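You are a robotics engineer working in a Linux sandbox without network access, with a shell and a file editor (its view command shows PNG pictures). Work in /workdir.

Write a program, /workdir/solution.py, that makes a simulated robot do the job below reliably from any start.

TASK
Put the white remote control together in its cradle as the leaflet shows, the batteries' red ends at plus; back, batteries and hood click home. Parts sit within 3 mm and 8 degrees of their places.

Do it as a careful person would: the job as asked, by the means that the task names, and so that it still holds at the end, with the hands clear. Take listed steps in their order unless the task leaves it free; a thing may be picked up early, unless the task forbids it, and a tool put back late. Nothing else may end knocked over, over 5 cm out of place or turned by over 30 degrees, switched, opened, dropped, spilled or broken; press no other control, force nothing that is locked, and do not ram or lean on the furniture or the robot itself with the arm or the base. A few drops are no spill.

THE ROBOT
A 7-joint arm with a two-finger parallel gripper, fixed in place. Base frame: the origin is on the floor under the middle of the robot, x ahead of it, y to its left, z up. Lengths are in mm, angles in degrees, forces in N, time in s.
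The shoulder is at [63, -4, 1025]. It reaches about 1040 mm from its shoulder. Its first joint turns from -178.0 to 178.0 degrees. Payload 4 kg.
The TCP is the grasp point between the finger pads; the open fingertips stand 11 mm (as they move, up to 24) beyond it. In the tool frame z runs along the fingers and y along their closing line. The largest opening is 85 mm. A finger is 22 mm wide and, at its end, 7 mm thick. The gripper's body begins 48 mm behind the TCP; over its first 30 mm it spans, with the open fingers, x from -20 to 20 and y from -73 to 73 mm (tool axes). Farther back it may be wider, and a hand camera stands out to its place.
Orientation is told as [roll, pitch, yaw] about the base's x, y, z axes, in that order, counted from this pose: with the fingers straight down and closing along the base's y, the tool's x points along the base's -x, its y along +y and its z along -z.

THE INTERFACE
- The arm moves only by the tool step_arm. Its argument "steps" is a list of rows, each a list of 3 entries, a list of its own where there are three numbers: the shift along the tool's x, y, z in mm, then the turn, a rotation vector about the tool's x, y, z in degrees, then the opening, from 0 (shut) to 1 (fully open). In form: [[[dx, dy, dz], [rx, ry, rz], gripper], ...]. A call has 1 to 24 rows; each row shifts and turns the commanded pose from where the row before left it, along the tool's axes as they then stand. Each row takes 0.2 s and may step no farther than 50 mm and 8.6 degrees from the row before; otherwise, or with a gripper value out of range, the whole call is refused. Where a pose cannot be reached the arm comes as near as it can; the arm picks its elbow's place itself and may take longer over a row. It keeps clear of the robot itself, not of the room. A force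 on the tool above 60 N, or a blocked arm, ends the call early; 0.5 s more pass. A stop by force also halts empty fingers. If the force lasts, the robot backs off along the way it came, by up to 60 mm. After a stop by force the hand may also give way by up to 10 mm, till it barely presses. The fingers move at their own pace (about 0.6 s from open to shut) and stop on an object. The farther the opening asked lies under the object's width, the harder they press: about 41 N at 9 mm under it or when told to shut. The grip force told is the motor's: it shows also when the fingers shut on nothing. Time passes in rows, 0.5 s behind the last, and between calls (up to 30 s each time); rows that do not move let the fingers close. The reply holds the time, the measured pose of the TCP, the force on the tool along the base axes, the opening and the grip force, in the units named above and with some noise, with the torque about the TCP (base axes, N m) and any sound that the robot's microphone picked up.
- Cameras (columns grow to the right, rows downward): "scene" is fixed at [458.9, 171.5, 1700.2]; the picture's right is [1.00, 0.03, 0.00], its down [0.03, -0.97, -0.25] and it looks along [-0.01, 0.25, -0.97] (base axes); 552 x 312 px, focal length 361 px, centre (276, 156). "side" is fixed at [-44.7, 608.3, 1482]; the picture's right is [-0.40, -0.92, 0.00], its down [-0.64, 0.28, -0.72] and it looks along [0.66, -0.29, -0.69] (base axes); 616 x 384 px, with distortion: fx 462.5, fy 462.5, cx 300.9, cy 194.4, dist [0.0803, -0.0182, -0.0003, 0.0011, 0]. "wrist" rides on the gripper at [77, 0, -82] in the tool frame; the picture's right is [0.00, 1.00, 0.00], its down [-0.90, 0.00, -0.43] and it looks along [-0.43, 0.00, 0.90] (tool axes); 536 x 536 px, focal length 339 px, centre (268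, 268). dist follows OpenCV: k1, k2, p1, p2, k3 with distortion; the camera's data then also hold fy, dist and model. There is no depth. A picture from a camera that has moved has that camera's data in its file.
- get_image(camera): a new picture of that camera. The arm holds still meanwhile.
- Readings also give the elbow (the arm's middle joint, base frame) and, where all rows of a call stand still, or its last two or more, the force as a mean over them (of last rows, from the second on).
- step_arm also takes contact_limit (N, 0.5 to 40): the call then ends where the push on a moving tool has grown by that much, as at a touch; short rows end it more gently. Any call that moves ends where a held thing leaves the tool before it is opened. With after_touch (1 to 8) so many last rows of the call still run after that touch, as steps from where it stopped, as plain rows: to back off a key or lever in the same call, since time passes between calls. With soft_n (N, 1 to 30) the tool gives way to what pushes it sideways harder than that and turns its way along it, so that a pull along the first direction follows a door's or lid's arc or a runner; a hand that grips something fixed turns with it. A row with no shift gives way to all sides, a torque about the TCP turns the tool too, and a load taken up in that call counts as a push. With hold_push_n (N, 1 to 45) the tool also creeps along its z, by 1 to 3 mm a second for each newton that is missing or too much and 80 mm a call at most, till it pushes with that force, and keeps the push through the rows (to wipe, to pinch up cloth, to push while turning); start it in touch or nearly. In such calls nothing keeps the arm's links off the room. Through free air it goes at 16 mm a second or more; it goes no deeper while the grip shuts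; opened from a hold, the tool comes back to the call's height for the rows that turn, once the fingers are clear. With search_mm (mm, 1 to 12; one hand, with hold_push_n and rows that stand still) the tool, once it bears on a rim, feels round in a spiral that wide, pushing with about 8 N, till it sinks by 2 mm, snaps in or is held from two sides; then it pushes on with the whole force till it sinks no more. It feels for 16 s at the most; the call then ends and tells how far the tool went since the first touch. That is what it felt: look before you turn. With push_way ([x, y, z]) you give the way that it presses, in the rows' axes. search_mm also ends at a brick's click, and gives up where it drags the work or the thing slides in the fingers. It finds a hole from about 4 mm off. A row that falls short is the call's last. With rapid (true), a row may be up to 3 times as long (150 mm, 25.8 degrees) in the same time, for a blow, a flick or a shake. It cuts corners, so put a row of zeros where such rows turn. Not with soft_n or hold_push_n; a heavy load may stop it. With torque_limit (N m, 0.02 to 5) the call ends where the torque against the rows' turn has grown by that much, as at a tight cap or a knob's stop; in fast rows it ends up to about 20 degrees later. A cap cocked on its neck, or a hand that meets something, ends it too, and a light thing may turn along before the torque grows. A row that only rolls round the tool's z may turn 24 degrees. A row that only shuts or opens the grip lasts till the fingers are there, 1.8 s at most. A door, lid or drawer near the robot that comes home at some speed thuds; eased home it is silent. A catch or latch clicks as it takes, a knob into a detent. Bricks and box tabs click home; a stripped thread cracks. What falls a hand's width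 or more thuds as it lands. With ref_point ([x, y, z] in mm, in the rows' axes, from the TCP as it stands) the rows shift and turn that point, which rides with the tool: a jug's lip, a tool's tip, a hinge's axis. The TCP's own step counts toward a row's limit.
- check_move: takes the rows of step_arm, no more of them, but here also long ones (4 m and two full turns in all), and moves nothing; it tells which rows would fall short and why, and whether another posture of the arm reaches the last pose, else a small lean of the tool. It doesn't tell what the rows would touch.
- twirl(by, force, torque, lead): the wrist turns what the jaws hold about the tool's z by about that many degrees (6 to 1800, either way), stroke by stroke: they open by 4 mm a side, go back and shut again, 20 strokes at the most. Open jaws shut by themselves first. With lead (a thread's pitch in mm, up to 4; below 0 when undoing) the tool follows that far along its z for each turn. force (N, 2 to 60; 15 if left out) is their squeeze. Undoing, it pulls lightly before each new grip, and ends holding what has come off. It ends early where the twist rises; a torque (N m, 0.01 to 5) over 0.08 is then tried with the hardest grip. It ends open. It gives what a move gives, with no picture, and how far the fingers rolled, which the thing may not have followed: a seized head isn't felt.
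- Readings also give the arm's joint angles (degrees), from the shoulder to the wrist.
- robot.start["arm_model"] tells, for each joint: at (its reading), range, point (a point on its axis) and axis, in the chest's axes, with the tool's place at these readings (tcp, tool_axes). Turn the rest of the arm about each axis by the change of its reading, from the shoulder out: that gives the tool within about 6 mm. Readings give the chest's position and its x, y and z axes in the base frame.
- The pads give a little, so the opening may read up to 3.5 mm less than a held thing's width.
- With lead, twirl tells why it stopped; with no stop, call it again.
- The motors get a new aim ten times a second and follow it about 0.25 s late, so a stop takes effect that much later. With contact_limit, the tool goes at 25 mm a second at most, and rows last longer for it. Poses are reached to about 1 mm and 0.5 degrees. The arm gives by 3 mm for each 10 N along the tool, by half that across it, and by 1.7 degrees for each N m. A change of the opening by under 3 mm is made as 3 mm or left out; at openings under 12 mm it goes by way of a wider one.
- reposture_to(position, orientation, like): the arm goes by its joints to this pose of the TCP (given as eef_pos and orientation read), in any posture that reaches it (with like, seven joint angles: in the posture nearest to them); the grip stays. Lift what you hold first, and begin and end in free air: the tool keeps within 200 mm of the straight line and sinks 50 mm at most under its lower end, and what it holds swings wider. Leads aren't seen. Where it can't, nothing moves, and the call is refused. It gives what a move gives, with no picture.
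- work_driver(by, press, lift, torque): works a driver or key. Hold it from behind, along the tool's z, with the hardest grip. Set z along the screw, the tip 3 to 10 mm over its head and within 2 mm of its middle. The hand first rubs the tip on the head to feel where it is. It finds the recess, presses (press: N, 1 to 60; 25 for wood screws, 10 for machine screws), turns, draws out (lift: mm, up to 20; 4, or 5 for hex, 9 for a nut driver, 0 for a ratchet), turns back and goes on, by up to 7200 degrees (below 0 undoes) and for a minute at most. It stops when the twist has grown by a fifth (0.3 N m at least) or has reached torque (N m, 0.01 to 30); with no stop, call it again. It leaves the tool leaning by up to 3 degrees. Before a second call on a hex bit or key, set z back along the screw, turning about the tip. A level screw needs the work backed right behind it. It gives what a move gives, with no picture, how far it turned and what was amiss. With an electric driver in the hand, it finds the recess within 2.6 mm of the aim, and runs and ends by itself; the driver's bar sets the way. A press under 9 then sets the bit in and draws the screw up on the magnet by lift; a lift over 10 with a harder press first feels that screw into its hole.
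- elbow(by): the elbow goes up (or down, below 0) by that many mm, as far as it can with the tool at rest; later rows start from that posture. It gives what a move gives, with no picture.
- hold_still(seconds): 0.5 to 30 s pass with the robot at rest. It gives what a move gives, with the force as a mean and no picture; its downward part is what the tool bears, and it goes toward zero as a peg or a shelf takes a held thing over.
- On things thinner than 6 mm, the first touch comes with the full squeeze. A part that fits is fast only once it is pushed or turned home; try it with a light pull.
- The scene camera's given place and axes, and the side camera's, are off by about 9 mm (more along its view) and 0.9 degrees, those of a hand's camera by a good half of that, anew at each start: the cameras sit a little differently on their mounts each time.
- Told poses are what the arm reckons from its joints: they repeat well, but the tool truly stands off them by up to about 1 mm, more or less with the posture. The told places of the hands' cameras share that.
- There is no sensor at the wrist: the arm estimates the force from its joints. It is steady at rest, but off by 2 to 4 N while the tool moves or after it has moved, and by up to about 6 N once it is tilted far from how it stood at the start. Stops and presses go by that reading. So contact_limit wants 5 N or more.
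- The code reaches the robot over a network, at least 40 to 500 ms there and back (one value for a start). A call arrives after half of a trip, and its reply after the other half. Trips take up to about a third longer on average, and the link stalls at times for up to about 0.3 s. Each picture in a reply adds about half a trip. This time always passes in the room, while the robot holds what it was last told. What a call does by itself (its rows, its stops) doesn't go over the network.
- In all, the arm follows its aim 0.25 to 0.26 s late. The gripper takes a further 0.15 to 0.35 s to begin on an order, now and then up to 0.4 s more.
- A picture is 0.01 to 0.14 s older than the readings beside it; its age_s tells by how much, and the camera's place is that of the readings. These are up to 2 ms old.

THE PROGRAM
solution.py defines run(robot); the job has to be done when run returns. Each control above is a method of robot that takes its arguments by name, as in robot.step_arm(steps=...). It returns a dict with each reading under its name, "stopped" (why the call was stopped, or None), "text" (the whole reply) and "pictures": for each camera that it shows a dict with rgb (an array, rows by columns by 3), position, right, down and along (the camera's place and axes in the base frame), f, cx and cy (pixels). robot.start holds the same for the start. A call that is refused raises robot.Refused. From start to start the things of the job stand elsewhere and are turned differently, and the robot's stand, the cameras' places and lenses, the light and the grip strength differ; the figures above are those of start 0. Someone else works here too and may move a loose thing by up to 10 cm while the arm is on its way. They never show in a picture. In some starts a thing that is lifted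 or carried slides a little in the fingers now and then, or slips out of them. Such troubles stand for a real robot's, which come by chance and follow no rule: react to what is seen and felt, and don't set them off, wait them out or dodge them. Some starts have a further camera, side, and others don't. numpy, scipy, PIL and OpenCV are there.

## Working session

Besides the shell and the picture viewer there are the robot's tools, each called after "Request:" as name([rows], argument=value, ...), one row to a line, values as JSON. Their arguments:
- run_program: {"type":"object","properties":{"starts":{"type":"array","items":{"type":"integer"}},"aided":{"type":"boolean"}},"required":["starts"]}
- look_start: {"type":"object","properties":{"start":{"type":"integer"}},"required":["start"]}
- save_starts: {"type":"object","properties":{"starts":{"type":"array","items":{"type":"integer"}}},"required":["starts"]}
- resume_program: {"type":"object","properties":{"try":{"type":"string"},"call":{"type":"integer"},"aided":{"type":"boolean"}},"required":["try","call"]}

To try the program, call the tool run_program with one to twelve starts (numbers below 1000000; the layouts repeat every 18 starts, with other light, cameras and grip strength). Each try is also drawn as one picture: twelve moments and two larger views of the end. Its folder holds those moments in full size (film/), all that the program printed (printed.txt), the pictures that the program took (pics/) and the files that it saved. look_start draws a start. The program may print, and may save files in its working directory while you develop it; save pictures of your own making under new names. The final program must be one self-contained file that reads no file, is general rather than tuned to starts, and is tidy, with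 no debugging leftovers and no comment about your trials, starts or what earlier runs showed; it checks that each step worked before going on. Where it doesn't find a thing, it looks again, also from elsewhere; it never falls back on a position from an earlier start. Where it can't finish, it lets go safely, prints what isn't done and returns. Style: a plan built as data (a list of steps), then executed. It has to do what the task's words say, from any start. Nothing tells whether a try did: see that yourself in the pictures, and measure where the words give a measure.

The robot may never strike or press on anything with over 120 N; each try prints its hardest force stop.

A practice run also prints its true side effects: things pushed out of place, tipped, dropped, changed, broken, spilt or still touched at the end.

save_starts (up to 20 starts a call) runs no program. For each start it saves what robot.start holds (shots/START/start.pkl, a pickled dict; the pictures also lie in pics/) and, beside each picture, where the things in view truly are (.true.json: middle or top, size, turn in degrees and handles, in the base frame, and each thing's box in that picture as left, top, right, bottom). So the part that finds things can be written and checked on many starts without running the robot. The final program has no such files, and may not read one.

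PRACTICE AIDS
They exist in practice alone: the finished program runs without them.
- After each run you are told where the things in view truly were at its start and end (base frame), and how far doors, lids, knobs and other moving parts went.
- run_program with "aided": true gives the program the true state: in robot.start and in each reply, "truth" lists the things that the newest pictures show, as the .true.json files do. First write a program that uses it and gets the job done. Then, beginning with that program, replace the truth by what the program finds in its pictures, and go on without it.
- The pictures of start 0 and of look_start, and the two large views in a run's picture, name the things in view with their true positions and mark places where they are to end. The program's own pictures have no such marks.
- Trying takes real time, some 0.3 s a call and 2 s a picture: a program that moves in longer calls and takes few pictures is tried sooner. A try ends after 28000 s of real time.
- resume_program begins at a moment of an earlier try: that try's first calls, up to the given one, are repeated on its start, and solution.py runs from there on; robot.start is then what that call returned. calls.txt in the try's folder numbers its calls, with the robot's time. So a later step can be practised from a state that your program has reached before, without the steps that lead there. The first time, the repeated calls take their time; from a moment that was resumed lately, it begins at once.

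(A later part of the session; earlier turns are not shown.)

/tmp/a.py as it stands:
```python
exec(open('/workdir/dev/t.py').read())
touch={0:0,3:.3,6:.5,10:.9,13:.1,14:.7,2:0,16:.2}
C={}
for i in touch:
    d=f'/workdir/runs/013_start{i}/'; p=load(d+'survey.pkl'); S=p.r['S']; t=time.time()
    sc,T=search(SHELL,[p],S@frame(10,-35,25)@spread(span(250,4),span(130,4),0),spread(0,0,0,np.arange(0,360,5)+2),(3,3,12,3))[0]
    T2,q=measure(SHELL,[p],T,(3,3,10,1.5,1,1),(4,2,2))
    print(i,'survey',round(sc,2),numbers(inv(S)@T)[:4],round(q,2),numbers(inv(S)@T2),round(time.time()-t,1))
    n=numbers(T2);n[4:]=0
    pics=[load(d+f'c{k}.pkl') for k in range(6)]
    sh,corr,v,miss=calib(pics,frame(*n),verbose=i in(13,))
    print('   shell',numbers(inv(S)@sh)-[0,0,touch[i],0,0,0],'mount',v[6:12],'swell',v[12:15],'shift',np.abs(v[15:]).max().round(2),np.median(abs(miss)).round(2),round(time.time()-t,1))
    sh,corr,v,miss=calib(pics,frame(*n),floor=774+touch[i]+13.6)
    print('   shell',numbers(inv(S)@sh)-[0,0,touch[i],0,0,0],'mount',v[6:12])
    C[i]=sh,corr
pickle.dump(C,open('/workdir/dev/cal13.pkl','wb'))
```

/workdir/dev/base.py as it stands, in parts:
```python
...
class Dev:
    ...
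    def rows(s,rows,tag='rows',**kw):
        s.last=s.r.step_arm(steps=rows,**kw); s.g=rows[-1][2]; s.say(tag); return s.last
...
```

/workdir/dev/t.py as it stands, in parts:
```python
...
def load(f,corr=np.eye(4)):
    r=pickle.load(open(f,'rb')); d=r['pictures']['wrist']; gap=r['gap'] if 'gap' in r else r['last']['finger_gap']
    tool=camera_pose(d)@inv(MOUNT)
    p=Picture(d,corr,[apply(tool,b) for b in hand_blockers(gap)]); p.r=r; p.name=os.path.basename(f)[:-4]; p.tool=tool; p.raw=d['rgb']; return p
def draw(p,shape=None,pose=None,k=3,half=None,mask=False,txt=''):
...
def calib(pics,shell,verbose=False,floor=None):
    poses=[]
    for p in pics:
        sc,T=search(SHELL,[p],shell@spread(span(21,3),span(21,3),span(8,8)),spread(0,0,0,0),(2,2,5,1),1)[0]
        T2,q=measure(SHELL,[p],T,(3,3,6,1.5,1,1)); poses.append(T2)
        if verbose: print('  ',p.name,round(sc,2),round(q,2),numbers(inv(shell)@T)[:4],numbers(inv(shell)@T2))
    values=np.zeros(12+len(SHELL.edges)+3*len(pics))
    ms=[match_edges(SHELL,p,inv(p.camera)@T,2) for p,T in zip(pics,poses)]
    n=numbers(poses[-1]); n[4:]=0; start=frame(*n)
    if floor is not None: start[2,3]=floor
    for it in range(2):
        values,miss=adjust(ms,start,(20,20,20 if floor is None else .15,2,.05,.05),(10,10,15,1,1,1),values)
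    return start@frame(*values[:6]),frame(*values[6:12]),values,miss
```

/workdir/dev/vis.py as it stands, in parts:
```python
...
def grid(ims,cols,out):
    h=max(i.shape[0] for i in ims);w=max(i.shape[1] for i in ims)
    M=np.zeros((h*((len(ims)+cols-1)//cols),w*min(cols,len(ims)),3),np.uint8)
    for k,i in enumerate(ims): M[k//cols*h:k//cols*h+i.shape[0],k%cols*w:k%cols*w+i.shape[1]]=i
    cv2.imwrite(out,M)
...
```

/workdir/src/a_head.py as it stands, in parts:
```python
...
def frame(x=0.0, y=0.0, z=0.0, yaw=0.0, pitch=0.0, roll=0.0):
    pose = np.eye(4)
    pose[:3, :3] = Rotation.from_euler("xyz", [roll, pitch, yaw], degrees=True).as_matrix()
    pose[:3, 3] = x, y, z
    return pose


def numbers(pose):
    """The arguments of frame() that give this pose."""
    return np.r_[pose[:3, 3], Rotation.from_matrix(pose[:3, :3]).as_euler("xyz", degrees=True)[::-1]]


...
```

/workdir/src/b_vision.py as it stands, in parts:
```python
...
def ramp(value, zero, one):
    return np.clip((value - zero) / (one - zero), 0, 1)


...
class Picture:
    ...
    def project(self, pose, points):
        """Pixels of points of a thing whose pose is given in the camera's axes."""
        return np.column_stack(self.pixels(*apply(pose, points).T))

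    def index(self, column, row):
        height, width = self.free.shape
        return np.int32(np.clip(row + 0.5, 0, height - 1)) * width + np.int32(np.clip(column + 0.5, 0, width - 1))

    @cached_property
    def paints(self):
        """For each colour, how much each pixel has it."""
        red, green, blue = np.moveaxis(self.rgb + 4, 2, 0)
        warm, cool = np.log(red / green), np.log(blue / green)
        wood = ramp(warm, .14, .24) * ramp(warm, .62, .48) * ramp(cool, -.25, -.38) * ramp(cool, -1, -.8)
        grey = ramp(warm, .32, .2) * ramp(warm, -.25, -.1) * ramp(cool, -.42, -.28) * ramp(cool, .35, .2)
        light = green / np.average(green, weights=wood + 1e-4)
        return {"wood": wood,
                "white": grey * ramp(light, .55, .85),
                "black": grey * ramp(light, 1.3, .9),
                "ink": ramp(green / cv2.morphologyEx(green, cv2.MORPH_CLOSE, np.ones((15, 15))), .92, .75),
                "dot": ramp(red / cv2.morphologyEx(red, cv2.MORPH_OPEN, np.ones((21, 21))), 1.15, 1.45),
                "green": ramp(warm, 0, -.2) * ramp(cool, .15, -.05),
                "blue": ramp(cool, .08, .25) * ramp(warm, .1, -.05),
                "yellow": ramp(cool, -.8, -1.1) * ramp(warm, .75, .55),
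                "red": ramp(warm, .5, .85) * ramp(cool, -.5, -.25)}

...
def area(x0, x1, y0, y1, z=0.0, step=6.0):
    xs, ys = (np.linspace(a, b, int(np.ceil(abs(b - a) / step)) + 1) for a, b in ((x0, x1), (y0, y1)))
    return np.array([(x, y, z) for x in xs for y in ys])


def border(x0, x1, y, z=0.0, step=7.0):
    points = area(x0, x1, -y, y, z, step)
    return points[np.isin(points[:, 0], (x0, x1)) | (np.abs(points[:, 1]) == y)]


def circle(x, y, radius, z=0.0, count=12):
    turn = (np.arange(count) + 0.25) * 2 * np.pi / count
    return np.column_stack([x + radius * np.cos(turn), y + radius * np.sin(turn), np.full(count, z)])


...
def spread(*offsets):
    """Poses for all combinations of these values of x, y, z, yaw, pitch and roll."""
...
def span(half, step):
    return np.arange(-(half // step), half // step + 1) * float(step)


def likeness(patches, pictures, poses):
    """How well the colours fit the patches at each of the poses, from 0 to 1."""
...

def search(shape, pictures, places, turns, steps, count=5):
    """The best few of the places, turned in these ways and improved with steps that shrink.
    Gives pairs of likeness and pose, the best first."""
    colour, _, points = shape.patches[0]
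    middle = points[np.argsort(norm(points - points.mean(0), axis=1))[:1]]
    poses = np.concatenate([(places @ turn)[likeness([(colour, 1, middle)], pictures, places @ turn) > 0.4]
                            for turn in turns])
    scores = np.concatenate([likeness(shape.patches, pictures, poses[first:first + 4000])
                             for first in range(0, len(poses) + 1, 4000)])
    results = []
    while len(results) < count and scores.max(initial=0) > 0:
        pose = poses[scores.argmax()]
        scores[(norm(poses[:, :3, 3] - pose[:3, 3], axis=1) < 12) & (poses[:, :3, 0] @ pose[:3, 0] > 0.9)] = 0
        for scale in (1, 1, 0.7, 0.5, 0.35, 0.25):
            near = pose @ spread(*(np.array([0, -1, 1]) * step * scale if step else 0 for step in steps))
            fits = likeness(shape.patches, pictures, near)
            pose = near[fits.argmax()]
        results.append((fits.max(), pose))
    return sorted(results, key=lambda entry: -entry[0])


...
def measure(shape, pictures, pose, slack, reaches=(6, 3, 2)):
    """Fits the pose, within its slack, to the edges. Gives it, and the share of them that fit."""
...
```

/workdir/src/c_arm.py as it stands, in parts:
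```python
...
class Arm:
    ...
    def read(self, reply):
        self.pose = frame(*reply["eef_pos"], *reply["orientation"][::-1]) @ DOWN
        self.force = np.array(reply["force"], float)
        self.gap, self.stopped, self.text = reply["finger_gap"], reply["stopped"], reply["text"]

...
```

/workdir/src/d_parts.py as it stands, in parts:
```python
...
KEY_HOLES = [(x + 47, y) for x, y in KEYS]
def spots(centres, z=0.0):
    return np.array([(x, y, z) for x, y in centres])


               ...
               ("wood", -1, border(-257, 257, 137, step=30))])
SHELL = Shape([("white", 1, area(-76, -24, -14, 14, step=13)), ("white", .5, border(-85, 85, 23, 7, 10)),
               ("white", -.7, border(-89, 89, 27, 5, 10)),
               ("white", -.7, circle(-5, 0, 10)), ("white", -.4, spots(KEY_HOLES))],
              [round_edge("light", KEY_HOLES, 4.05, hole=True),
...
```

View /tmp/m.png

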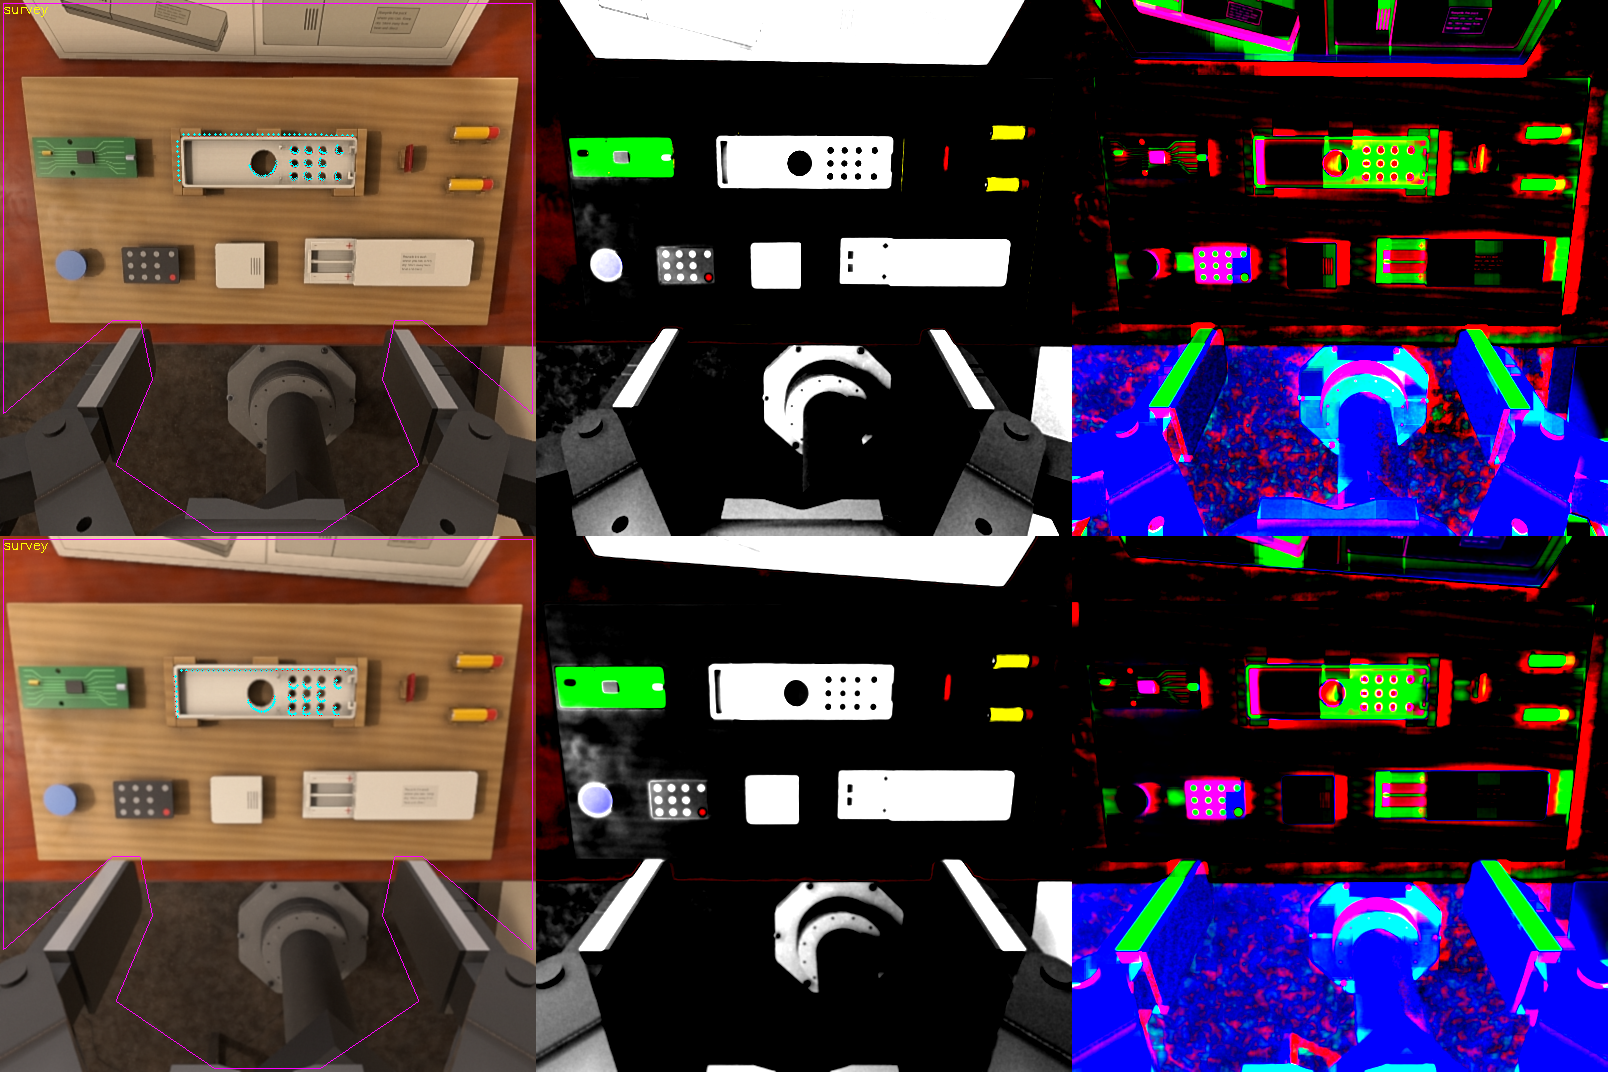

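```bash
cd /workdir && cat > /tmp/b.py <<'E'
exec(open('/workdir/dev/t.py').read())
def hue(p,pose,pts):
    i=p.index(*p.project(inv(p.camera)@pose,pts).T); c=p.rgb.reshape(-1,3)[i]+4
    w=p.paints['wood']; G=np.average(p.rgb[...,1]+4,weights=w+1e-4); a=np.average(np.log((p.rgb[...,0]+4)/(p.rgb[...,1]+4)),weights=w); b=np.average(np.log((p.rgb[...,2]+4)/(p.rgb[...,1]+4)),weights=w)
    return np.r_[np.median(np.log(c[:,0]/c[:,1]))-a,np.median(np.log(c[:,2]/c[:,1]))-b,np.median(c[:,1])/G]
for i in (0,2,3,6,10,13,14,16):
    p=load(f'/workdir/runs/013_start{i}/survey.pkl'); S=p.r['S']
    sc,T=search(SHELL,[p],S@frame(z=13.6)@spread(span(15,1.5),span(15,1.5),span(12,4)),spread(0,0,0,0),(1,1,3,1))[0]
    T,q=measure(SHELL,[p],T,(3,3,10,1.5,.1,.1),(4,2,2)); B=T@frame(z=-13.6)
    print(i,round(q,2),[round(likeness([(c,np.sign(w),x)],[p],T[None])[0],2) for c,w,x in SHELL.patches])
    print('   ',*[f'{k}{hue(p,B,x)}' for k,x in dict(wh=area(110,130,-110,-90,20),rock=circle(-210,-105,8,14),mat=area(-139,-111,-111,-99,14,14),pcb=border(-230,-140,16,13)+[0,5,0],yel=area(190,210,30,30,15),red=area(221,224,30,30,15,1),win=area(140,140,-3,13,18),glare=area(-240,-170,-70,-40)).items()])
E
python3 /tmp/b.py
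```

```text
0 1.0 [np.float64(1.0), np.float64(0.99), np.float64(1.0), np.float64(1.0), np.float64(1.0)]
    wh[-0.2   0.32  1.91] rock[-0.39  0.71  1.48] mat[-0.19  0.38  0.68] pcb[-0.61  0.05  1.32] yel[ 0.03 -1.73  1.64] red[1.09 0.12 0.48] win[0.88 0.37 0.42] glare[-0.04  0.06  1.42]
2 1.0 [np.float64(1.0), np.float64(0.98), np.float64(0.99), np.float64(0.98), np.float64(1.0)]
    wh[-0.22  0.36  1.76] rock[-0.44  0.73  1.47] mat[-0.22  0.43  0.66] pcb[-0.69  0.07  1.2 ] yel[ 0.02 -1.57  1.41] red[1.08 0.14 0.4 ] win[0.85 0.37 0.37] glare[-0.06  0.1   1.38]
3 1.0 [np.float64(1.0), np.float64(0.95), np.float64(1.0), np.float64(1.0), np.float64(1.0)]
    wh[-0.2   0.33  1.93] rock[-0.41  0.71  1.43] mat[-0.2   0.37  0.66] pcb[-0.64  0.03  1.25] yel[ 0.03 -1.59  1.66] red[1.09 0.13 0.5 ] win[0.77 0.34 0.45] glare[-0.05  0.06  1.37]
6 1.0 [np.float64(1.0), np.float64(0.99), np.float64(0.98), np.float64(0.99), np.float64(1.0)]
    wh[-0.22  0.35  1.75] rock[-0.42  0.74  1.33] mat[-0.21  0.41  0.61] pcb[-0.63  0.05  1.15] yel[ 0.02 -1.47  1.44] red[1.07 0.13 0.45] win[0.86 0.33 0.37] glare[-0.05  0.1   1.28]
10 1.0 [np.float64(1.0), np.float64(0.97), np.float64(1.0), np.float64(0.99), np.float64(1.0)]
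    wh[-0.21  0.34  1.71] rock[-0.42  0.73  1.41] mat[-0.21  0.4   0.65] pcb[-0.66  0.06  1.26] yel[ 0.04 -1.52  1.34] red[1.07 0.15 0.4 ] win[0.76 0.34 0.43] glare[-0.05  0.09  1.36]
13 1.0 [np.float64(1.0), np.float64(0.98), np.float64(0.99), np.float64(0.99), np.float64(1.0)]
    wh[-0.21  0.34  1.71] rock[-0.41  0.71  1.4 ] mat[-0.21  0.4   0.64] pcb[-0.67  0.03  1.23] yel[ 0.03 -1.45  1.33] red[1.01 0.14 0.42] win[0.8  0.29 0.39] glare[-0.05  0.1   1.31]
14 1.0 [np.float64(1.0), np.float64(0.97), np.float64(1.0), np.float64(1.0), np.float64(1.0)]
    wh[-0.21  0.34  1.73] rock[-0.42  0.74  1.41] mat[-0.21  0.4   0.68] pcb[-0.66  0.04  1.28] yel[ 0.03 -1.49  1.35] red[0.99 0.13 0.43] win[0.78 0.33 0.37] glare[-0.05  0.09  1.37]
16 1.0 [np.float64(1.0), np.float64(0.99), np.float64(1.0), np.float64(1.0), np.float64(1.0)]
    wh[-0.21  0.33  1.84] rock[-0.41  0.72  1.45] mat[-0.2   0.39  0.65] pcb[-0.66  0.02  1.22] yel[ 0.03 -1.62  1.52] red[1.07 0.13 0.45] win[0.84 0.35 0.4 ] glare[-0.05  0.06  1.39]
```

```bash
cd /workdir && python3 - <<'E'
s=open('src/b_vision.py').read()
a=s.index('        grey = ramp(warm'); b=s.index('    @cached_property\n    def contrasts')
s=s[:a]+'''        weights = wood + 1e-4
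        warm, cool = (hue - np.average(hue, weights=weights) for hue in (warm, cool))
        light = green / np.average(green, weights=weights)
        grey = ramp(warm, -.06, -.15) * ramp(warm, -.45, -.33) * ramp(cool, .17, .29) * ramp(cool, .8, .62)
        paints = {"wood": wood,
                  "white": grey * ramp(light, .5, .8),
                  "black": grey * ramp(light, 1.4, 1.0),
                  "ink": ramp(green / cv2.morphologyEx(green, cv2.MORPH_CLOSE, np.ones((15, 15))), .95, .82),
                  "dot": ramp(red / cv2.morphologyEx(red, cv2.MORPH_OPEN, np.ones((21, 21))), 1.15, 1.45),
                  "green": ramp(warm, -.25, -.45) * ramp(cool, .5, .3),
                  "blue": ramp(cool, .45, .62) * ramp(warm, -.2, -.33),
                  "yellow": ramp(cool, -.3, -.7) * ramp(warm, .45, .25),
                  "red": ramp(warm, .25, .6)}
        return {name: cv2.GaussianBlur(np.float32(paint), (0, 0), 1.0) for name, paint in paints.items()}

'''+s[b:]
s=s.replace("steps, count=5)","steps, count=8)")
open('src/b_vision.py','w').write(s)
s=open('src/d_parts.py').read()
s=s.replace('''[("white", 1, area(-76, -24, -14, 14, step=13)), ("white", .5, border(-85, 85, 23, 7, 10)),
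               ("white", -.7, border(-89, 89, 27, 5, 10)),
               ("white", -.7, circle(-5, 0, 10)), ("white", -.4, spots(KEY_HOLES))],''','''[("white", 1, area(-76, -24, -14, 14, step=13)), ("white", 1, area(19, 61, -6, 6, step=14)),
               ("white", 1, border(-84, 84, 22, 5, 10)), ("white", -1, border(-90, 90, 28, 5, 10)),
               ("white", -1, circle(-5, 0, 9)), ("white", -.3, spots(KEY_HOLES))],''')
open('src/d_parts.py','w').write(s)
E
python3 /tmp/a.py
```

```text
0 survey 0.97 [-5.94 -5.65  7.6   0.65] 1.0 [-5.14 -6.13 10.45  0.2   0.03  0.08] 0.3
   shell [ 0.06  0.24 13.92 -0.09 -0.02 -0.01] mount [ 4.55 -7.03 -4.54  0.44  0.04 -0.19] swell [-0.05 -0.07  0.12] shift 0.22 0.11 0.7
   shell [ 0.06  0.25 13.64 -0.1  -0.02 -0.01] mount [ 4.55 -7.13 -4.3   0.45  0.03 -0.19]
3 survey 0.97 [-0.16  0.09  2.2   0.2 ] 1.0 [ 0.59  0.18  4.08 -0.02 -0.23  0.06] 0.4
   shell [-0.86  1.35 13.72  0.15  0.05 -0.01] mount [  0.02  -0.13 -10.11  -0.28  -0.25  -0.01] swell [0.06 0.01 0.2 ] shift 0.27 0.12 0.6
   shell [-0.86  1.35 13.62  0.15  0.05 -0.01] mount [  0.02  -0.17 -10.02  -0.28  -0.25  -0.01]
6 survey 0.97 [ 0.1   0.02 16.   -0.1 ] 1.0 [ 0.61  0.4  15.33  0.1   0.18 -0.19] 0.3
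   shell [-0.36 -0.11 13.39  0.2   0.04 -0.01] mount [-1.01 -0.93  1.06 -0.06 -0.01 -0.22] swell [0.45 0.29 0.53] shift 0.13 0.13 0.6
   shell [-0.35 -0.12 13.57  0.2   0.04 -0.01] mount [-1.01 -0.86  0.9  -0.06 -0.01 -0.23]
10 survey 0.98 [-0.3   1.48  5.8  -0.25] 1.0 [ 0.59  1.02  7.32 -0.05 -0.23 -0.07] 0.3
   shell [-1.3   0.02 13.53  0.35 -0.01 -0.01] mount [-1.11  1.81 -6.4  -0.35 -0.06 -0.02] swell [-0.09 -0.09  0.23] shift 0.16 0.12 0.6
   shell [-1.3   0.02 13.59  0.35 -0.01 -0.01] mount [-1.11  1.83 -6.45 -0.35 -0.06 -0.02]
13 survey 0.98 [-1.2   3.97 16.   -0.7 ] 1.0 [-0.63  3.88 15.87 -0.27  0.2  -0.12] 0.3
   c0 1.0 1.0 [ 0.   0.7  0.  -0. ] [ 0.8   0.5  -0.32  0.06 -0.06 -0.57]
   c1 1.0 1.0 [ 5.5  -4.    1.25  0.15] [ 5.41 -3.67 -1.05  0.01  0.02  0.14]
   c2 0.99 1.0 [-0.5 -1.  -2.5 -0. ] [ 0.7   0.69 -1.01  0.03  0.21 -0.32]
   c3 1.0 1.0 [-3.99 -4.61  2.5   0.35] [-3.23 -3.93  0.91  0.1   0.37  0.01]
   c4 0.97 1.0 [-5.5  -3.5  -1.25 -0.  ] [-3.82 -4.14 -1.77 -0.03  0.15 -0.3 ]
   c5 0.99 1.0 [-0.31 -3.61 -7.25 -0.05] [-3.72 -3.86 -1.02  0.01 -0.04 -0.26]
   shell [ 0.25  0.18 14.2  -0.6   0.01 -0.01] mount [-0.05  4.2   2.32  0.39  0.    0.08] swell [0.4  0.25 0.47] shift 0.19 0.12 0.6
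   shell [ 0.24  0.19 13.69 -0.6   0.01 -0.01] mount [-0.06  4.01  2.77  0.39  0.    0.08]
14 survey 0.98 [ 2.  -1.8  5.8 -0. ] 1.0 [ 2.36 -2.35  7.71 -0.13  0.47  0.01] 0.3
   shell [ 0.58  1.17 13.6  -0.52 -0.01  0.  ] mount [-3.88 -2.69 -7.61  0.49  0.18 -0.08] swell [0.2  0.1  0.22] shift 0.33 0.12 0.6
   shell [ 0.58  1.17 13.6  -0.52 -0.01  0.  ] mount [-3.88 -2.69 -7.61  0.49  0.18 -0.08]
2 survey 0.98 [ 4.36  5.75 18.4  -0.55] 1.0 [ 5.15  5.13 20.14 -0.34 -0.01  0.03] 0.3
   shell [ 0.23  0.15 14.11 -0.2   0.01 -0.01] mount [-1.74  2.25  6.27 -0.19 -0.47 -0.23] swell [-0.14 -0.15  0.14] shift 0.16 0.12 0.6
   shell [ 0.23  0.15 13.67 -0.2   0.01 -0.01] mount [-1.75  2.09  6.66 -0.18 -0.47 -0.23]
16 survey 0.98 [ 1.96  1.45 14.2  -0.1 ] 1.0 [ 2.35  1.56 15.39  0.1   0.   -0.04] 0.3
   shell [ 0.06 -1.28 13.07  2.06  0.   -0.01] mount [-3.59  0.9   1.55 -2.03  0.63 -0.14] swell [0.22 0.2  0.41] shift 1.7 0.18 0.6
   shell [ 0.07 -1.29 13.53  2.08  0.   -0.01] mount [-3.61  1.06  1.14 -2.05  0.64 -0.15]
```

```bash
cd /workdir && cat > /tmp/a.py <<'E'
exec(open('/workdir/dev/t.py').read().replace("20 if floor is None else .15,2,","20 if floor is None else .15,.02,").replace("n[4:]=0; start","n[4:]=0; n[3]=-45; start"))
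touch={0:0,3:.3,6:.5,10:.9,13:.1,14:.7,2:0,16:.2}
PARTS=dict(rock=(ROCKER,-210,-105,14.35),mat=(MAT,-125,-105,14.4),pcb=(CIRCUIT,-185,5,13.4),win=(WINDOW,140,5,20),back=(BACK,125,-100,20.1),bat=(BATTERY,205,30,11.2),hood=(HOOD,-30,-105,14.25))
C={}; rows={k:[] for k in PARTS}; ims=[]
for i in touch:
    d=f'/workdir/runs/013_start{i}/'; S=load(d+'survey.pkl').r['S']
    pics=[load(d+f'c{k}.pkl') for k in range(6) if (i,k)!=(16,5)]
    sh,corr,v,miss=calib(pics,S@frame(z=13.6),floor=774+touch[i]+13.6); C[i]=sh,corr; B=sh@frame(z=-13.6)
    print(i,v[6:12],np.abs(v[15:]).max().round(2))
    sv=load(d+'survey.pkl',corr)
    for k,(shape,u,vv,z) in PARTS.items():
        t=time.time(); N=B@frame(u,vv,z)
        res=search(shape,[sv],B@frame(0,-45,z)@spread(span(250,3),span(130,3),0),spread(0,0,0,np.arange(0,360,6)+3 if k!='rock' else 0),(2,2,0,3 if k!='rock' else 0))
        out=f'{i:2d} {res[0][0]:.2f} {np.round(numbers(inv(N)@res[0][1])[[0,1,3]])} next {[round(float(r[0]),2) for r in res[1:4]]} {time.time()-t:.1f}s'
        ps=[load(d+f'{k}{y}.pkl',corr) for y in (0,-90)]
        for pp in ([ps[0]],[ps[1]],ps):
            sc,T=search(shape,pp,N@spread(span(9,2)+.7,span(9,2)+.7,0),spread(0,0,0,[-3,3] if k!='rock' else 0),(1.5,1.5,0,2 if k!='rock' else 0),1)[0]
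            T,q=measure(shape,pp,T,(2,2,3,2 if k!='rock' else 0,.1,.1)); out+=f' | {sc:.2f} {q:.2f} {numbers(inv(N)@T)[:4]}'
        rows[k].append(out)
        if i in (13,0): ims+=[draw(p,shape,T,2 if k in('back',) else 3 if k in('pcb','mat','hood') else 6,(190,200)) for p in ps]
for k,r in rows.items(): print(k); print('\n'.join(r))
pickle.dump(C,open('/workdir/dev/cal13.pkl','wb')); grid(ims[:14],5,'/tmp/m.png')
E
python3 /tmp/a.py
```

```text
0 [ 4.48 -7.14 -4.3   0.36  0.07 -0.19] 0.24
3 [  0.09  -0.15 -10.02  -0.13  -0.29  -0.01] 0.29
6 [-0.86 -0.81  0.91  0.12 -0.09 -0.21] 0.15
10 [-0.88  1.84 -6.46 -0.01 -0.18 -0.02] 0.15
13 [-0.38  4.04  2.77 -0.18  0.21  0.09] 0.21
14 [-4.28 -2.66 -7.59 -0.    0.37 -0.08] 0.33
2 [-1.85  2.09  6.66 -0.37 -0.41 -0.23] 0.18
16 [-1.87  1.85  1.43 -0.07 -0.25  0.03] 0.67
rock
 0 0.70 [ 2. -0.  0.] next [0.63, 0.43, 0.41] 0.1s | 0.97 1.00 [ 0.15 -0.02 -0.39  0.  ] | 0.98 1.00 [ 0.17 -0.12 -0.04 -0.  ] | 0.98 1.00 [ 0.13 -0.08 -0.14  0.  ]
 3 0.68 [ 0.  1. -0.] next [0.42, 0.39, 0.39] 0.0s | 0.97 1.00 [-0.06 -0.3  -0.42 -0.  ] | 0.98 1.00 [-0.05 -0.28 -0.46  0.  ] | 0.98 1.00 [-0.05 -0.29 -0.47  0.  ]
 6 0.72 [ 1. -0. -0.] next [0.42, 0.39, 0.38] 0.0s | 0.98 1.00 [ 0.24 -0.16 -0.06 -0.  ] | 0.99 1.00 [ 0.27 -0.19 -0.23 -0.  ] | 0.98 1.00 [ 0.26 -0.17 -0.16 -0.  ]
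10 0.72 [ 0. -0. -0.] next [0.41, 0.4, 0.39] 0.0s | 0.98 1.00 [ 0.1  -0.44 -0.25  0.  ] | 0.98 1.00 [ 0.05 -0.5  -0.16 -0.  ] | 0.98 1.00 [ 0.05 -0.45 -0.06 -0.  ]
13 0.74 [ 1. -1. -0.] next [0.43, 0.4, 0.39] 0.0s | 0.99 1.00 [-0.06  0.1  -0.31 -0.  ] | 0.99 1.00 [-0.22 -0.25 -0.06 -0.  ] | 0.98 1.00 [-0.24  0.    0.5  -0.  ]
14 0.71 [1. 0. 0.] next [0.41, 0.39, 0.39] 0.0s | 0.98 1.00 [-0.4   0.12 -0.32  0.  ] | 0.98 1.00 [-0.52  0.27 -0.28  0.  ] | 0.97 1.00 [-0.46  0.18 -0.34  0.  ]
 2 0.75 [1. 1. 0.] next [0.43, 0.42, 0.38] 0.0s | 0.99 1.00 [ 0.2   0.17 -0.3   0.  ] | 0.99 1.00 [ 0.19  0.05 -0.43  0.  ] | 0.99 1.00 [ 0.18  0.14 -0.21  0.  ]
16 0.71 [0. 0. 0.] next [0.57, 0.4, 0.4] 0.0s | 0.98 1.00 [ 0.85  0.36  0.11 -0.  ] | 0.99 1.00 [ 0.24 -0.22  0.44  0.  ] | 0.95 1.00 [0.3  0.27 1.82 0.  ]
mat
 0 0.79 [0. 0. 1.] next [0.48, 0.36, 0.34] 0.1s | 1.00 0.93 [ 0.19 -0.03  0.04  0.02] | 1.00 0.91 [ 0.26 -0.15 -0.03  0.01] | 1.00 0.92 [ 0.23 -0.09  0.01  0.02]
 3 0.80 [-0.  1.  0.] next [0.48, 0.36, 0.34] 0.1s | 0.99 0.93 [-0.19 -0.3  -0.21 -0.04] | 1.00 0.88 [-0.08 -0.22 -0.2  -0.  ] | 0.99 0.90 [-0.13 -0.27 -0.25 -0.03]
 6 0.80 [0. 0. 1.] next [0.5, 0.36, 0.33] 0.2s | 1.00 0.93 [ 0.04 -0.14 -0.23 -0.01] | 1.00 0.90 [-0.06 -0.17 -0.14 -0.01] | 0.99 0.91 [-0.03 -0.16 -0.15 -0.01]
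10 0.84 [-0. -0. -0.] next [0.51, 0.37, 0.36] 0.1s | 1.00 0.93 [ 0.14 -0.29 -0.05  0.06] | 1.00 0.90 [ 0.04 -0.13  0.15 -0.02] | 1.00 0.91 [ 0.08 -0.23  0.02  0.02]
13 0.80 [-0. -0. -0.] next [0.49, 0.36, 0.35] 0.1s | 1.00 0.92 [0.01 0.02 0.04 0.02] | 1.00 0.89 [-0.09 -0.29  0.09 -0.03] | 1.00 0.91 [-0.06 -0.11  0.16  0.01]
14 0.81 [0. 0. 0.] next [0.49, 0.36, 0.34] 0.2s | 1.00 0.94 [-0.04  0.19 -0.21 -0.03] | 1.00 0.91 [-0.21  0.19 -0.04  0.  ] | 0.99 0.92 [-0.14  0.19 -0.1  -0.02]
 2 0.87 [ 0.  1. -1.] next [0.52, 0.38, 0.37] 0.1s | 1.00 0.93 [ 0.14  0.08  0.11 -0.01] | 1.00 0.90 [ 0.2   0.03 -0.02 -0.06] | 1.00 0.92 [ 0.18  0.07  0.03 -0.03]
16 0.78 [-1.  1.  1.] next [0.48, 0.35, 0.34] 0.1s | 1.00 0.94 [0.49 0.24 0.34 0.02] | 1.00 0.90 [-0.05  0.18  0.42  0.  ] | 1.00 0.92 [0.2  0.22 0.48 0.01]
pcb
 0 0.59 [ 1. -0.  0.] next [0.42, 0.42, 0.31] 0.1s | 0.96 0.99 [-0.56  0.14  0.94  0.06] | 0.96 0.98 [0.16 0.01 0.82 0.02] | 0.96 0.98 [-0.2   0.05  0.82  0.04]
 3 0.59 [-0.  0.  0.] next [0.42, 0.4, 0.31] 0.1s | 0.95 0.99 [-0.6  -0.43  0.88  0.03] | 0.96 0.98 [0.07 0.11 0.57 0.11] | 0.95 0.98 [-0.29 -0.17  0.49  0.07]
 6 0.58 [ 1. -0. -0.] next [0.43, 0.42, 0.31] 0.1s | 0.96 0.99 [-0.48  0.02  0.86  0.06] | 0.96 0.98 [0.3  0.2  0.57 0.08] | 0.96 0.98 [-0.11  0.1   0.64  0.1 ]
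10 0.67 [ 0. -0.  1.] next [0.45, 0.43, 0.35] 0.1s | 0.96 0.99 [-0.43 -0.36  1.31  0.04] | 0.96 0.98 [-0.13 -0.15  1.04  0.11] | 0.96 0.98 [-0.29 -0.26  1.13  0.07]
13 0.58 [ 0. -0. -0.] next [0.43, 0.4, 0.33] 0.1s | 0.96 0.99 [-0.28  0.13  1.4   0.06] | 0.96 0.98 [0.02 0.23 0.78 0.1 ] | 0.96 0.99 [-0.13  0.23  1.11  0.07]
14 0.63 [ 0. -0.  0.] next [0.42, 0.42, 0.3] 0.2s | 0.96 0.99 [-0.82 -0.16  1.19  0.04] | 0.96 0.98 [-0.22  0.18  0.52  0.15] | 0.96 0.98 [-0.5   0.04  0.7   0.09]
 2 0.71 [1. 1. 0.] next [0.43, 0.41, 0.33] 0.1s | 0.96 0.99 [-0.23  0.24  0.61  0.03] | 0.96 0.98 [0.28 0.34 0.67 0.04] | 0.96 0.98 [0.02 0.28 0.61 0.04]
16 0.61 [-1.  0.  0.] next [0.45, 0.42, 0.32] 0.1s | 0.96 0.99 [ 0.32 -0.12  1.28  0.11] | 0.96 0.98 [-0.07  0.13  1.09  0.12] | 0.94 0.98 [0.14 0.03 1.29 0.1 ]
win
 0 0.70 [-2. -0. -3.] next [0.7, 0.59, 0.59] 0.2s | 0.88 0.95 [-0.09 -0.11 -1.99  0.54] | 0.96 0.84 [ 0.19  0.47  0.24 -1.14] | 0.82 0.71 [-0.63 -0.17 -0.91  1.57]
 3 0.70 [  -2.    1. -176.] next [0.7, 0.54, 0.54] 0.2s | 0.92 1.00 [ 0.03 -0.1  -0.86 -0.61] | 0.98 0.78 [ 0.07 -0.56 -2.92  0.65] | 0.85 0.82 [ 0.15  0.12 -0.74  0.2 ]
 6 0.69 [ -2.  -2. 177.] next [0.69, 0.55, 0.55] 0.2s | 0.92 1.00 [ 0.46 -0.12 -2.   -0.7 ] | 0.98 0.98 [ 0.38 -0.52 -2.74 -0.4 ] | 0.86 0.67 [-0.14 -0.08 -1.2   0.72]
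10 0.71 [-2. -0. -6.] next [0.71, 0.67, 0.67] 0.2s | 0.94 0.97 [ 0.37 -0.05 -1.16 -0.28] | 0.98 0.98 [ 0.28 -0.28 -1.99 -0.39] | 0.85 0.93 [ 0.34  0.04 -0.47 -0.34]
13 0.73 [ -2.  -1. 177.] next [0.73, 0.55, 0.55] 0.2s | 0.90 0.97 [ 0.45 -0.05 -2.33 -0.57] | 0.96 1.00 [ 0.01  0.01 -1.08 -0.05] | 0.89 0.99 [ 0.14 -0.01 -0.53 -0.15]
14 0.71 [-2.  0. -2.] next [0.71, 0.57, 0.57] 0.2s | 0.91 1.00 [ 0.65 -0.05 -2.52 -0.3 ] | 0.98 0.88 [ 0.05 -0.4  -2.48  0.27] | 0.84 0.93 [ 0.17 -0.03 -0.83  0.14]
 2 0.69 [-2. -0.  1.] next [0.69, 0.52, 0.52] 0.2s | 0.93 0.97 [ 0.14 -0.23 -1.01 -0.47] | 0.98 0.96 [ 0.13 -0.81 -2.2   0.29] | 0.87 0.92 [ 0.15 -0.21 -0.26  0.12]
16 0.71 [-2.  1. -1.] next [0.71, 0.6, 0.6] 0.2s | 0.93 1.00 [ 0.01  0.2  -1.06 -0.31] | 0.97 1.00 [ 0.33 -1.22 -2.81 -0.05] | 0.83 1.00 [0.17 0.01 0.15 0.05]
back
 0 0.82 [ 1.  1. -0.] next [0.64, 0.44, 0.43] 0.3s | 0.85 0.96 [-0.25 -0.1  -0.2  -0.  ] | 0.89 1.00 [ 0.08 -0.18 -0.25 -0.03] | 0.84 0.96 [-0.11 -0.13 -0.37  0.  ]
 3 0.82 [-0.  1. -0.] next [0.63, 0.44, 0.44] 0.3s | 0.85 0.94 [ 0.19  0.2  -0.02 -0.04] | 0.86 1.00 [0.09 0.32 0.04 0.02] | 0.84 0.96 [ 0.17  0.26  0.01 -0.04]
 6 0.80 [ 0. -0. -0.] next [0.63, 0.45, 0.42] 0.3s | 0.84 0.96 [ 0.25 -0.    0.42 -0.04] | 0.89 0.97 [-0.24 -0.16  0.48 -0.02] | 0.85 0.96 [ 0.04 -0.04  0.3  -0.03]
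10 0.80 [ 0. -1. -0.] next [0.63, 0.45, 0.43] 0.3s | 0.84 0.95 [ 0.22  0.17  0.05 -0.02] | 0.91 1.00 [ 0.04  0.21 -0.02 -0.  ] | 0.86 0.97 [ 0.14  0.19 -0.04 -0.02]
13 0.80 [-0.  0. -0.] next [0.61, 0.45, 0.42] 0.3s | 0.83 0.93 [-0.02 -0.01  0.32  0.01] | 0.89 0.95 [-0.23  0.26  0.38  0.06] | 0.85 0.96 [-0.12  0.15  0.15  0.01]
14 0.81 [-0.  0. -0.] next [0.63, 0.44, 0.42] 0.4s | 0.85 0.95 [ 0.45  0.04 -0.23 -0.05] | 0.88 1.00 [ 0.23  0.19 -0.13  0.02] | 0.84 0.96 [ 0.32  0.13 -0.18 -0.04]
 2 0.81 [ 1.  1. -0.] next [0.62, 0.44, 0.42] 0.3s | 0.84 0.92 [-0.17 -0.2  -0.21 -0.01] | 0.89 1.00 [ 0.   -0.08  0.08 -0.02] | 0.84 0.96 [-0.08 -0.16 -0.14 -0.02]
16 0.81 [ 0.  1. -0.] next [0.62, 0.43, 0.43] 0.3s | 0.84 0.93 [ 1.1   0.45  0.22 -0.04] | 0.89 1.00 [ 0.09 -0.08  0.59  0.11] | 0.85 0.96 [ 0.68  0.19  0.43 -0.  ]
bat
 0 0.84 [  1. -50.  -1.] next [0.82, 0.57, 0.56] 0.1s | 1.00 0.97 [ 1.78  1.44 -6.31  0.2 ] | 1.00 1.00 [-0.36 -1.21 -6.69 -0.2 ] | 0.99 0.77 [-0.81  0.02 -1.26  0.12]
 3 0.83 [-0.  0.  0.] next [0.81, 0.57, 0.56] 0.1s | 0.99 0.97 [ 1.84  1.04 -6.38  0.12] | 0.99 1.00 [-0.1  -0.63 -7.02  0.01] | 0.99 0.90 [ 0.15  0.14 -3.11  0.03]
 6 0.86 [ 0. -0. -0.] next [0.83, 0.53, 0.53] 0.1s | 1.00 1.00 [ 1.63  1.03 -6.    0.29] | 0.96 1.00 [-0.08 -0.51 -6.77  0.02] | 0.97 0.76 [ 0.18  0.18 -3.3   0.09]
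10 0.86 [ -0. -50.   0.] next [0.83, 0.57, 0.54] 0.1s | 1.00 1.00 [ 1.42  1.3  -6.18  0.08] | 1.00 1.00 [-0.33 -0.61 -6.97 -0.18] | 0.99 0.82 [-0.16  0.25 -2.95 -0.06]
13 0.86 [-0.  0. -0.] next [0.83, 0.55, 0.55] 0.1s | 1.00 1.00 [ 1.7   1.09 -6.56  0.07] | 1.00 1.00 [-0.25 -0.48 -6.81 -0.08] | 1.00 0.79 [ 0.29  0.13 -3.07 -0.09]
14 0.84 [ 1. -0.  1.] next [0.83, 0.56, 0.55] 0.1s | 1.00 0.99 [ 1.78  0.94 -6.52  0.2 ] | 0.99 1.00 [-0.08 -0.98 -7.21 -0.3 ] | 0.99 0.86 [-0.25 -0.11 -2.82 -0.09]
 2 0.87 [1. 0. 1.] next [0.83, 0.57, 0.55] 0.1s | 1.00 0.97 [ 1.26  0.96 -5.95  0.05] | 1.00 1.00 [-0.34 -0.77 -6.2   0.06] | 1.00 0.84 [-0.04 -0.06 -3.48  0.01]
16 0.84 [0. 1. 0.] next [0.8, 0.55, 0.54] 0.1s | 1.00 1.00 [ 1.85  1.43 -6.09  0.31] | 0.99 1.00 [-0.44 -0.8  -6.47  0.06] | 0.98 0.81 [-1.15  0.06  0.3   0.19]
hood
 0 0.83 [0. 1. 0.] next [0.7, 0.56, 0.56] 0.4s | 0.95 1.00 [-0.09  0.04 -0.25  0.03] | 0.95 1.00 [ 0.07  0.35 -0.   -0.07] | 0.94 1.00 [ 0.01  0.12 -0.23  0.04]
 3 0.85 [-0.  0. -1.] next [0.69, 0.56, 0.56] 0.4s | 0.94 1.00 [ 0.38 -0.14 -0.49 -0.02] | 0.95 1.00 [-0.07  0.75  0.01  0.01] | 0.94 1.00 [ 0.14  0.17 -0.38 -0.01]
 6 0.71 [-32. 106. 180.] next [0.63, 0.56, 0.55] 0.4s | 0.96 1.00 [ 0.18  0.06 -0.45 -0.04] | 0.97 1.00 [-0.03  0.25  0.42 -0.1 ] | 0.96 1.00 [-0.01  0.1   0.1  -0.07]
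10 0.86 [ 0.  0. -0.] next [0.69, 0.56, 0.55] 0.4s | 0.94 1.00 [ 0.24  0.08 -0.2  -0.05] | 0.95 1.00 [0.   0.04 0.17 0.03] | 0.95 1.00 [ 0.05  0.04  0.21 -0.02]
13 0.71 [-0.  0. -0.] next [0.71, 0.56, 0.55] 0.4s | 0.96 1.00 [-0.    0.19 -0.12  0.  ] | 0.97 1.00 [ 0.31  0.42  0.39 -0.03] | 0.95 1.00 [ 0.17  0.25 -0.02 -0.04]
14 0.70 [-33. 106. 180.] next [0.62, 0.56, 0.56] 0.4s | 0.97 1.00 [ 0.08  0.06 -0.31 -0.03] | 0.96 1.00 [-0.15  0.74  0.26 -0.1 ] | 0.96 1.00 [-0.03  0.27 -0.19 -0.08]
 2 0.85 [0. 0. 0.] next [0.68, 0.57, 0.56] 0.4s | 0.95 1.00 [ 0.11 -0.02 -0.25 -0.04] | 0.96 1.00 [0.02 0.16 0.33 0.01] | 0.96 1.00 [ 0.02  0.02  0.12 -0.02]
16 0.71 [-33. 106. 180.] next [0.69, 0.56, 0.55] 0.4s | 0.96 1.00 [ 0.74  0.17 -0.01  0.02] | 0.96 1.00 [-0.28  0.21  0.69 -0.05] | 0.89 1.00 [0.03 0.19 0.94 0.  ]
```

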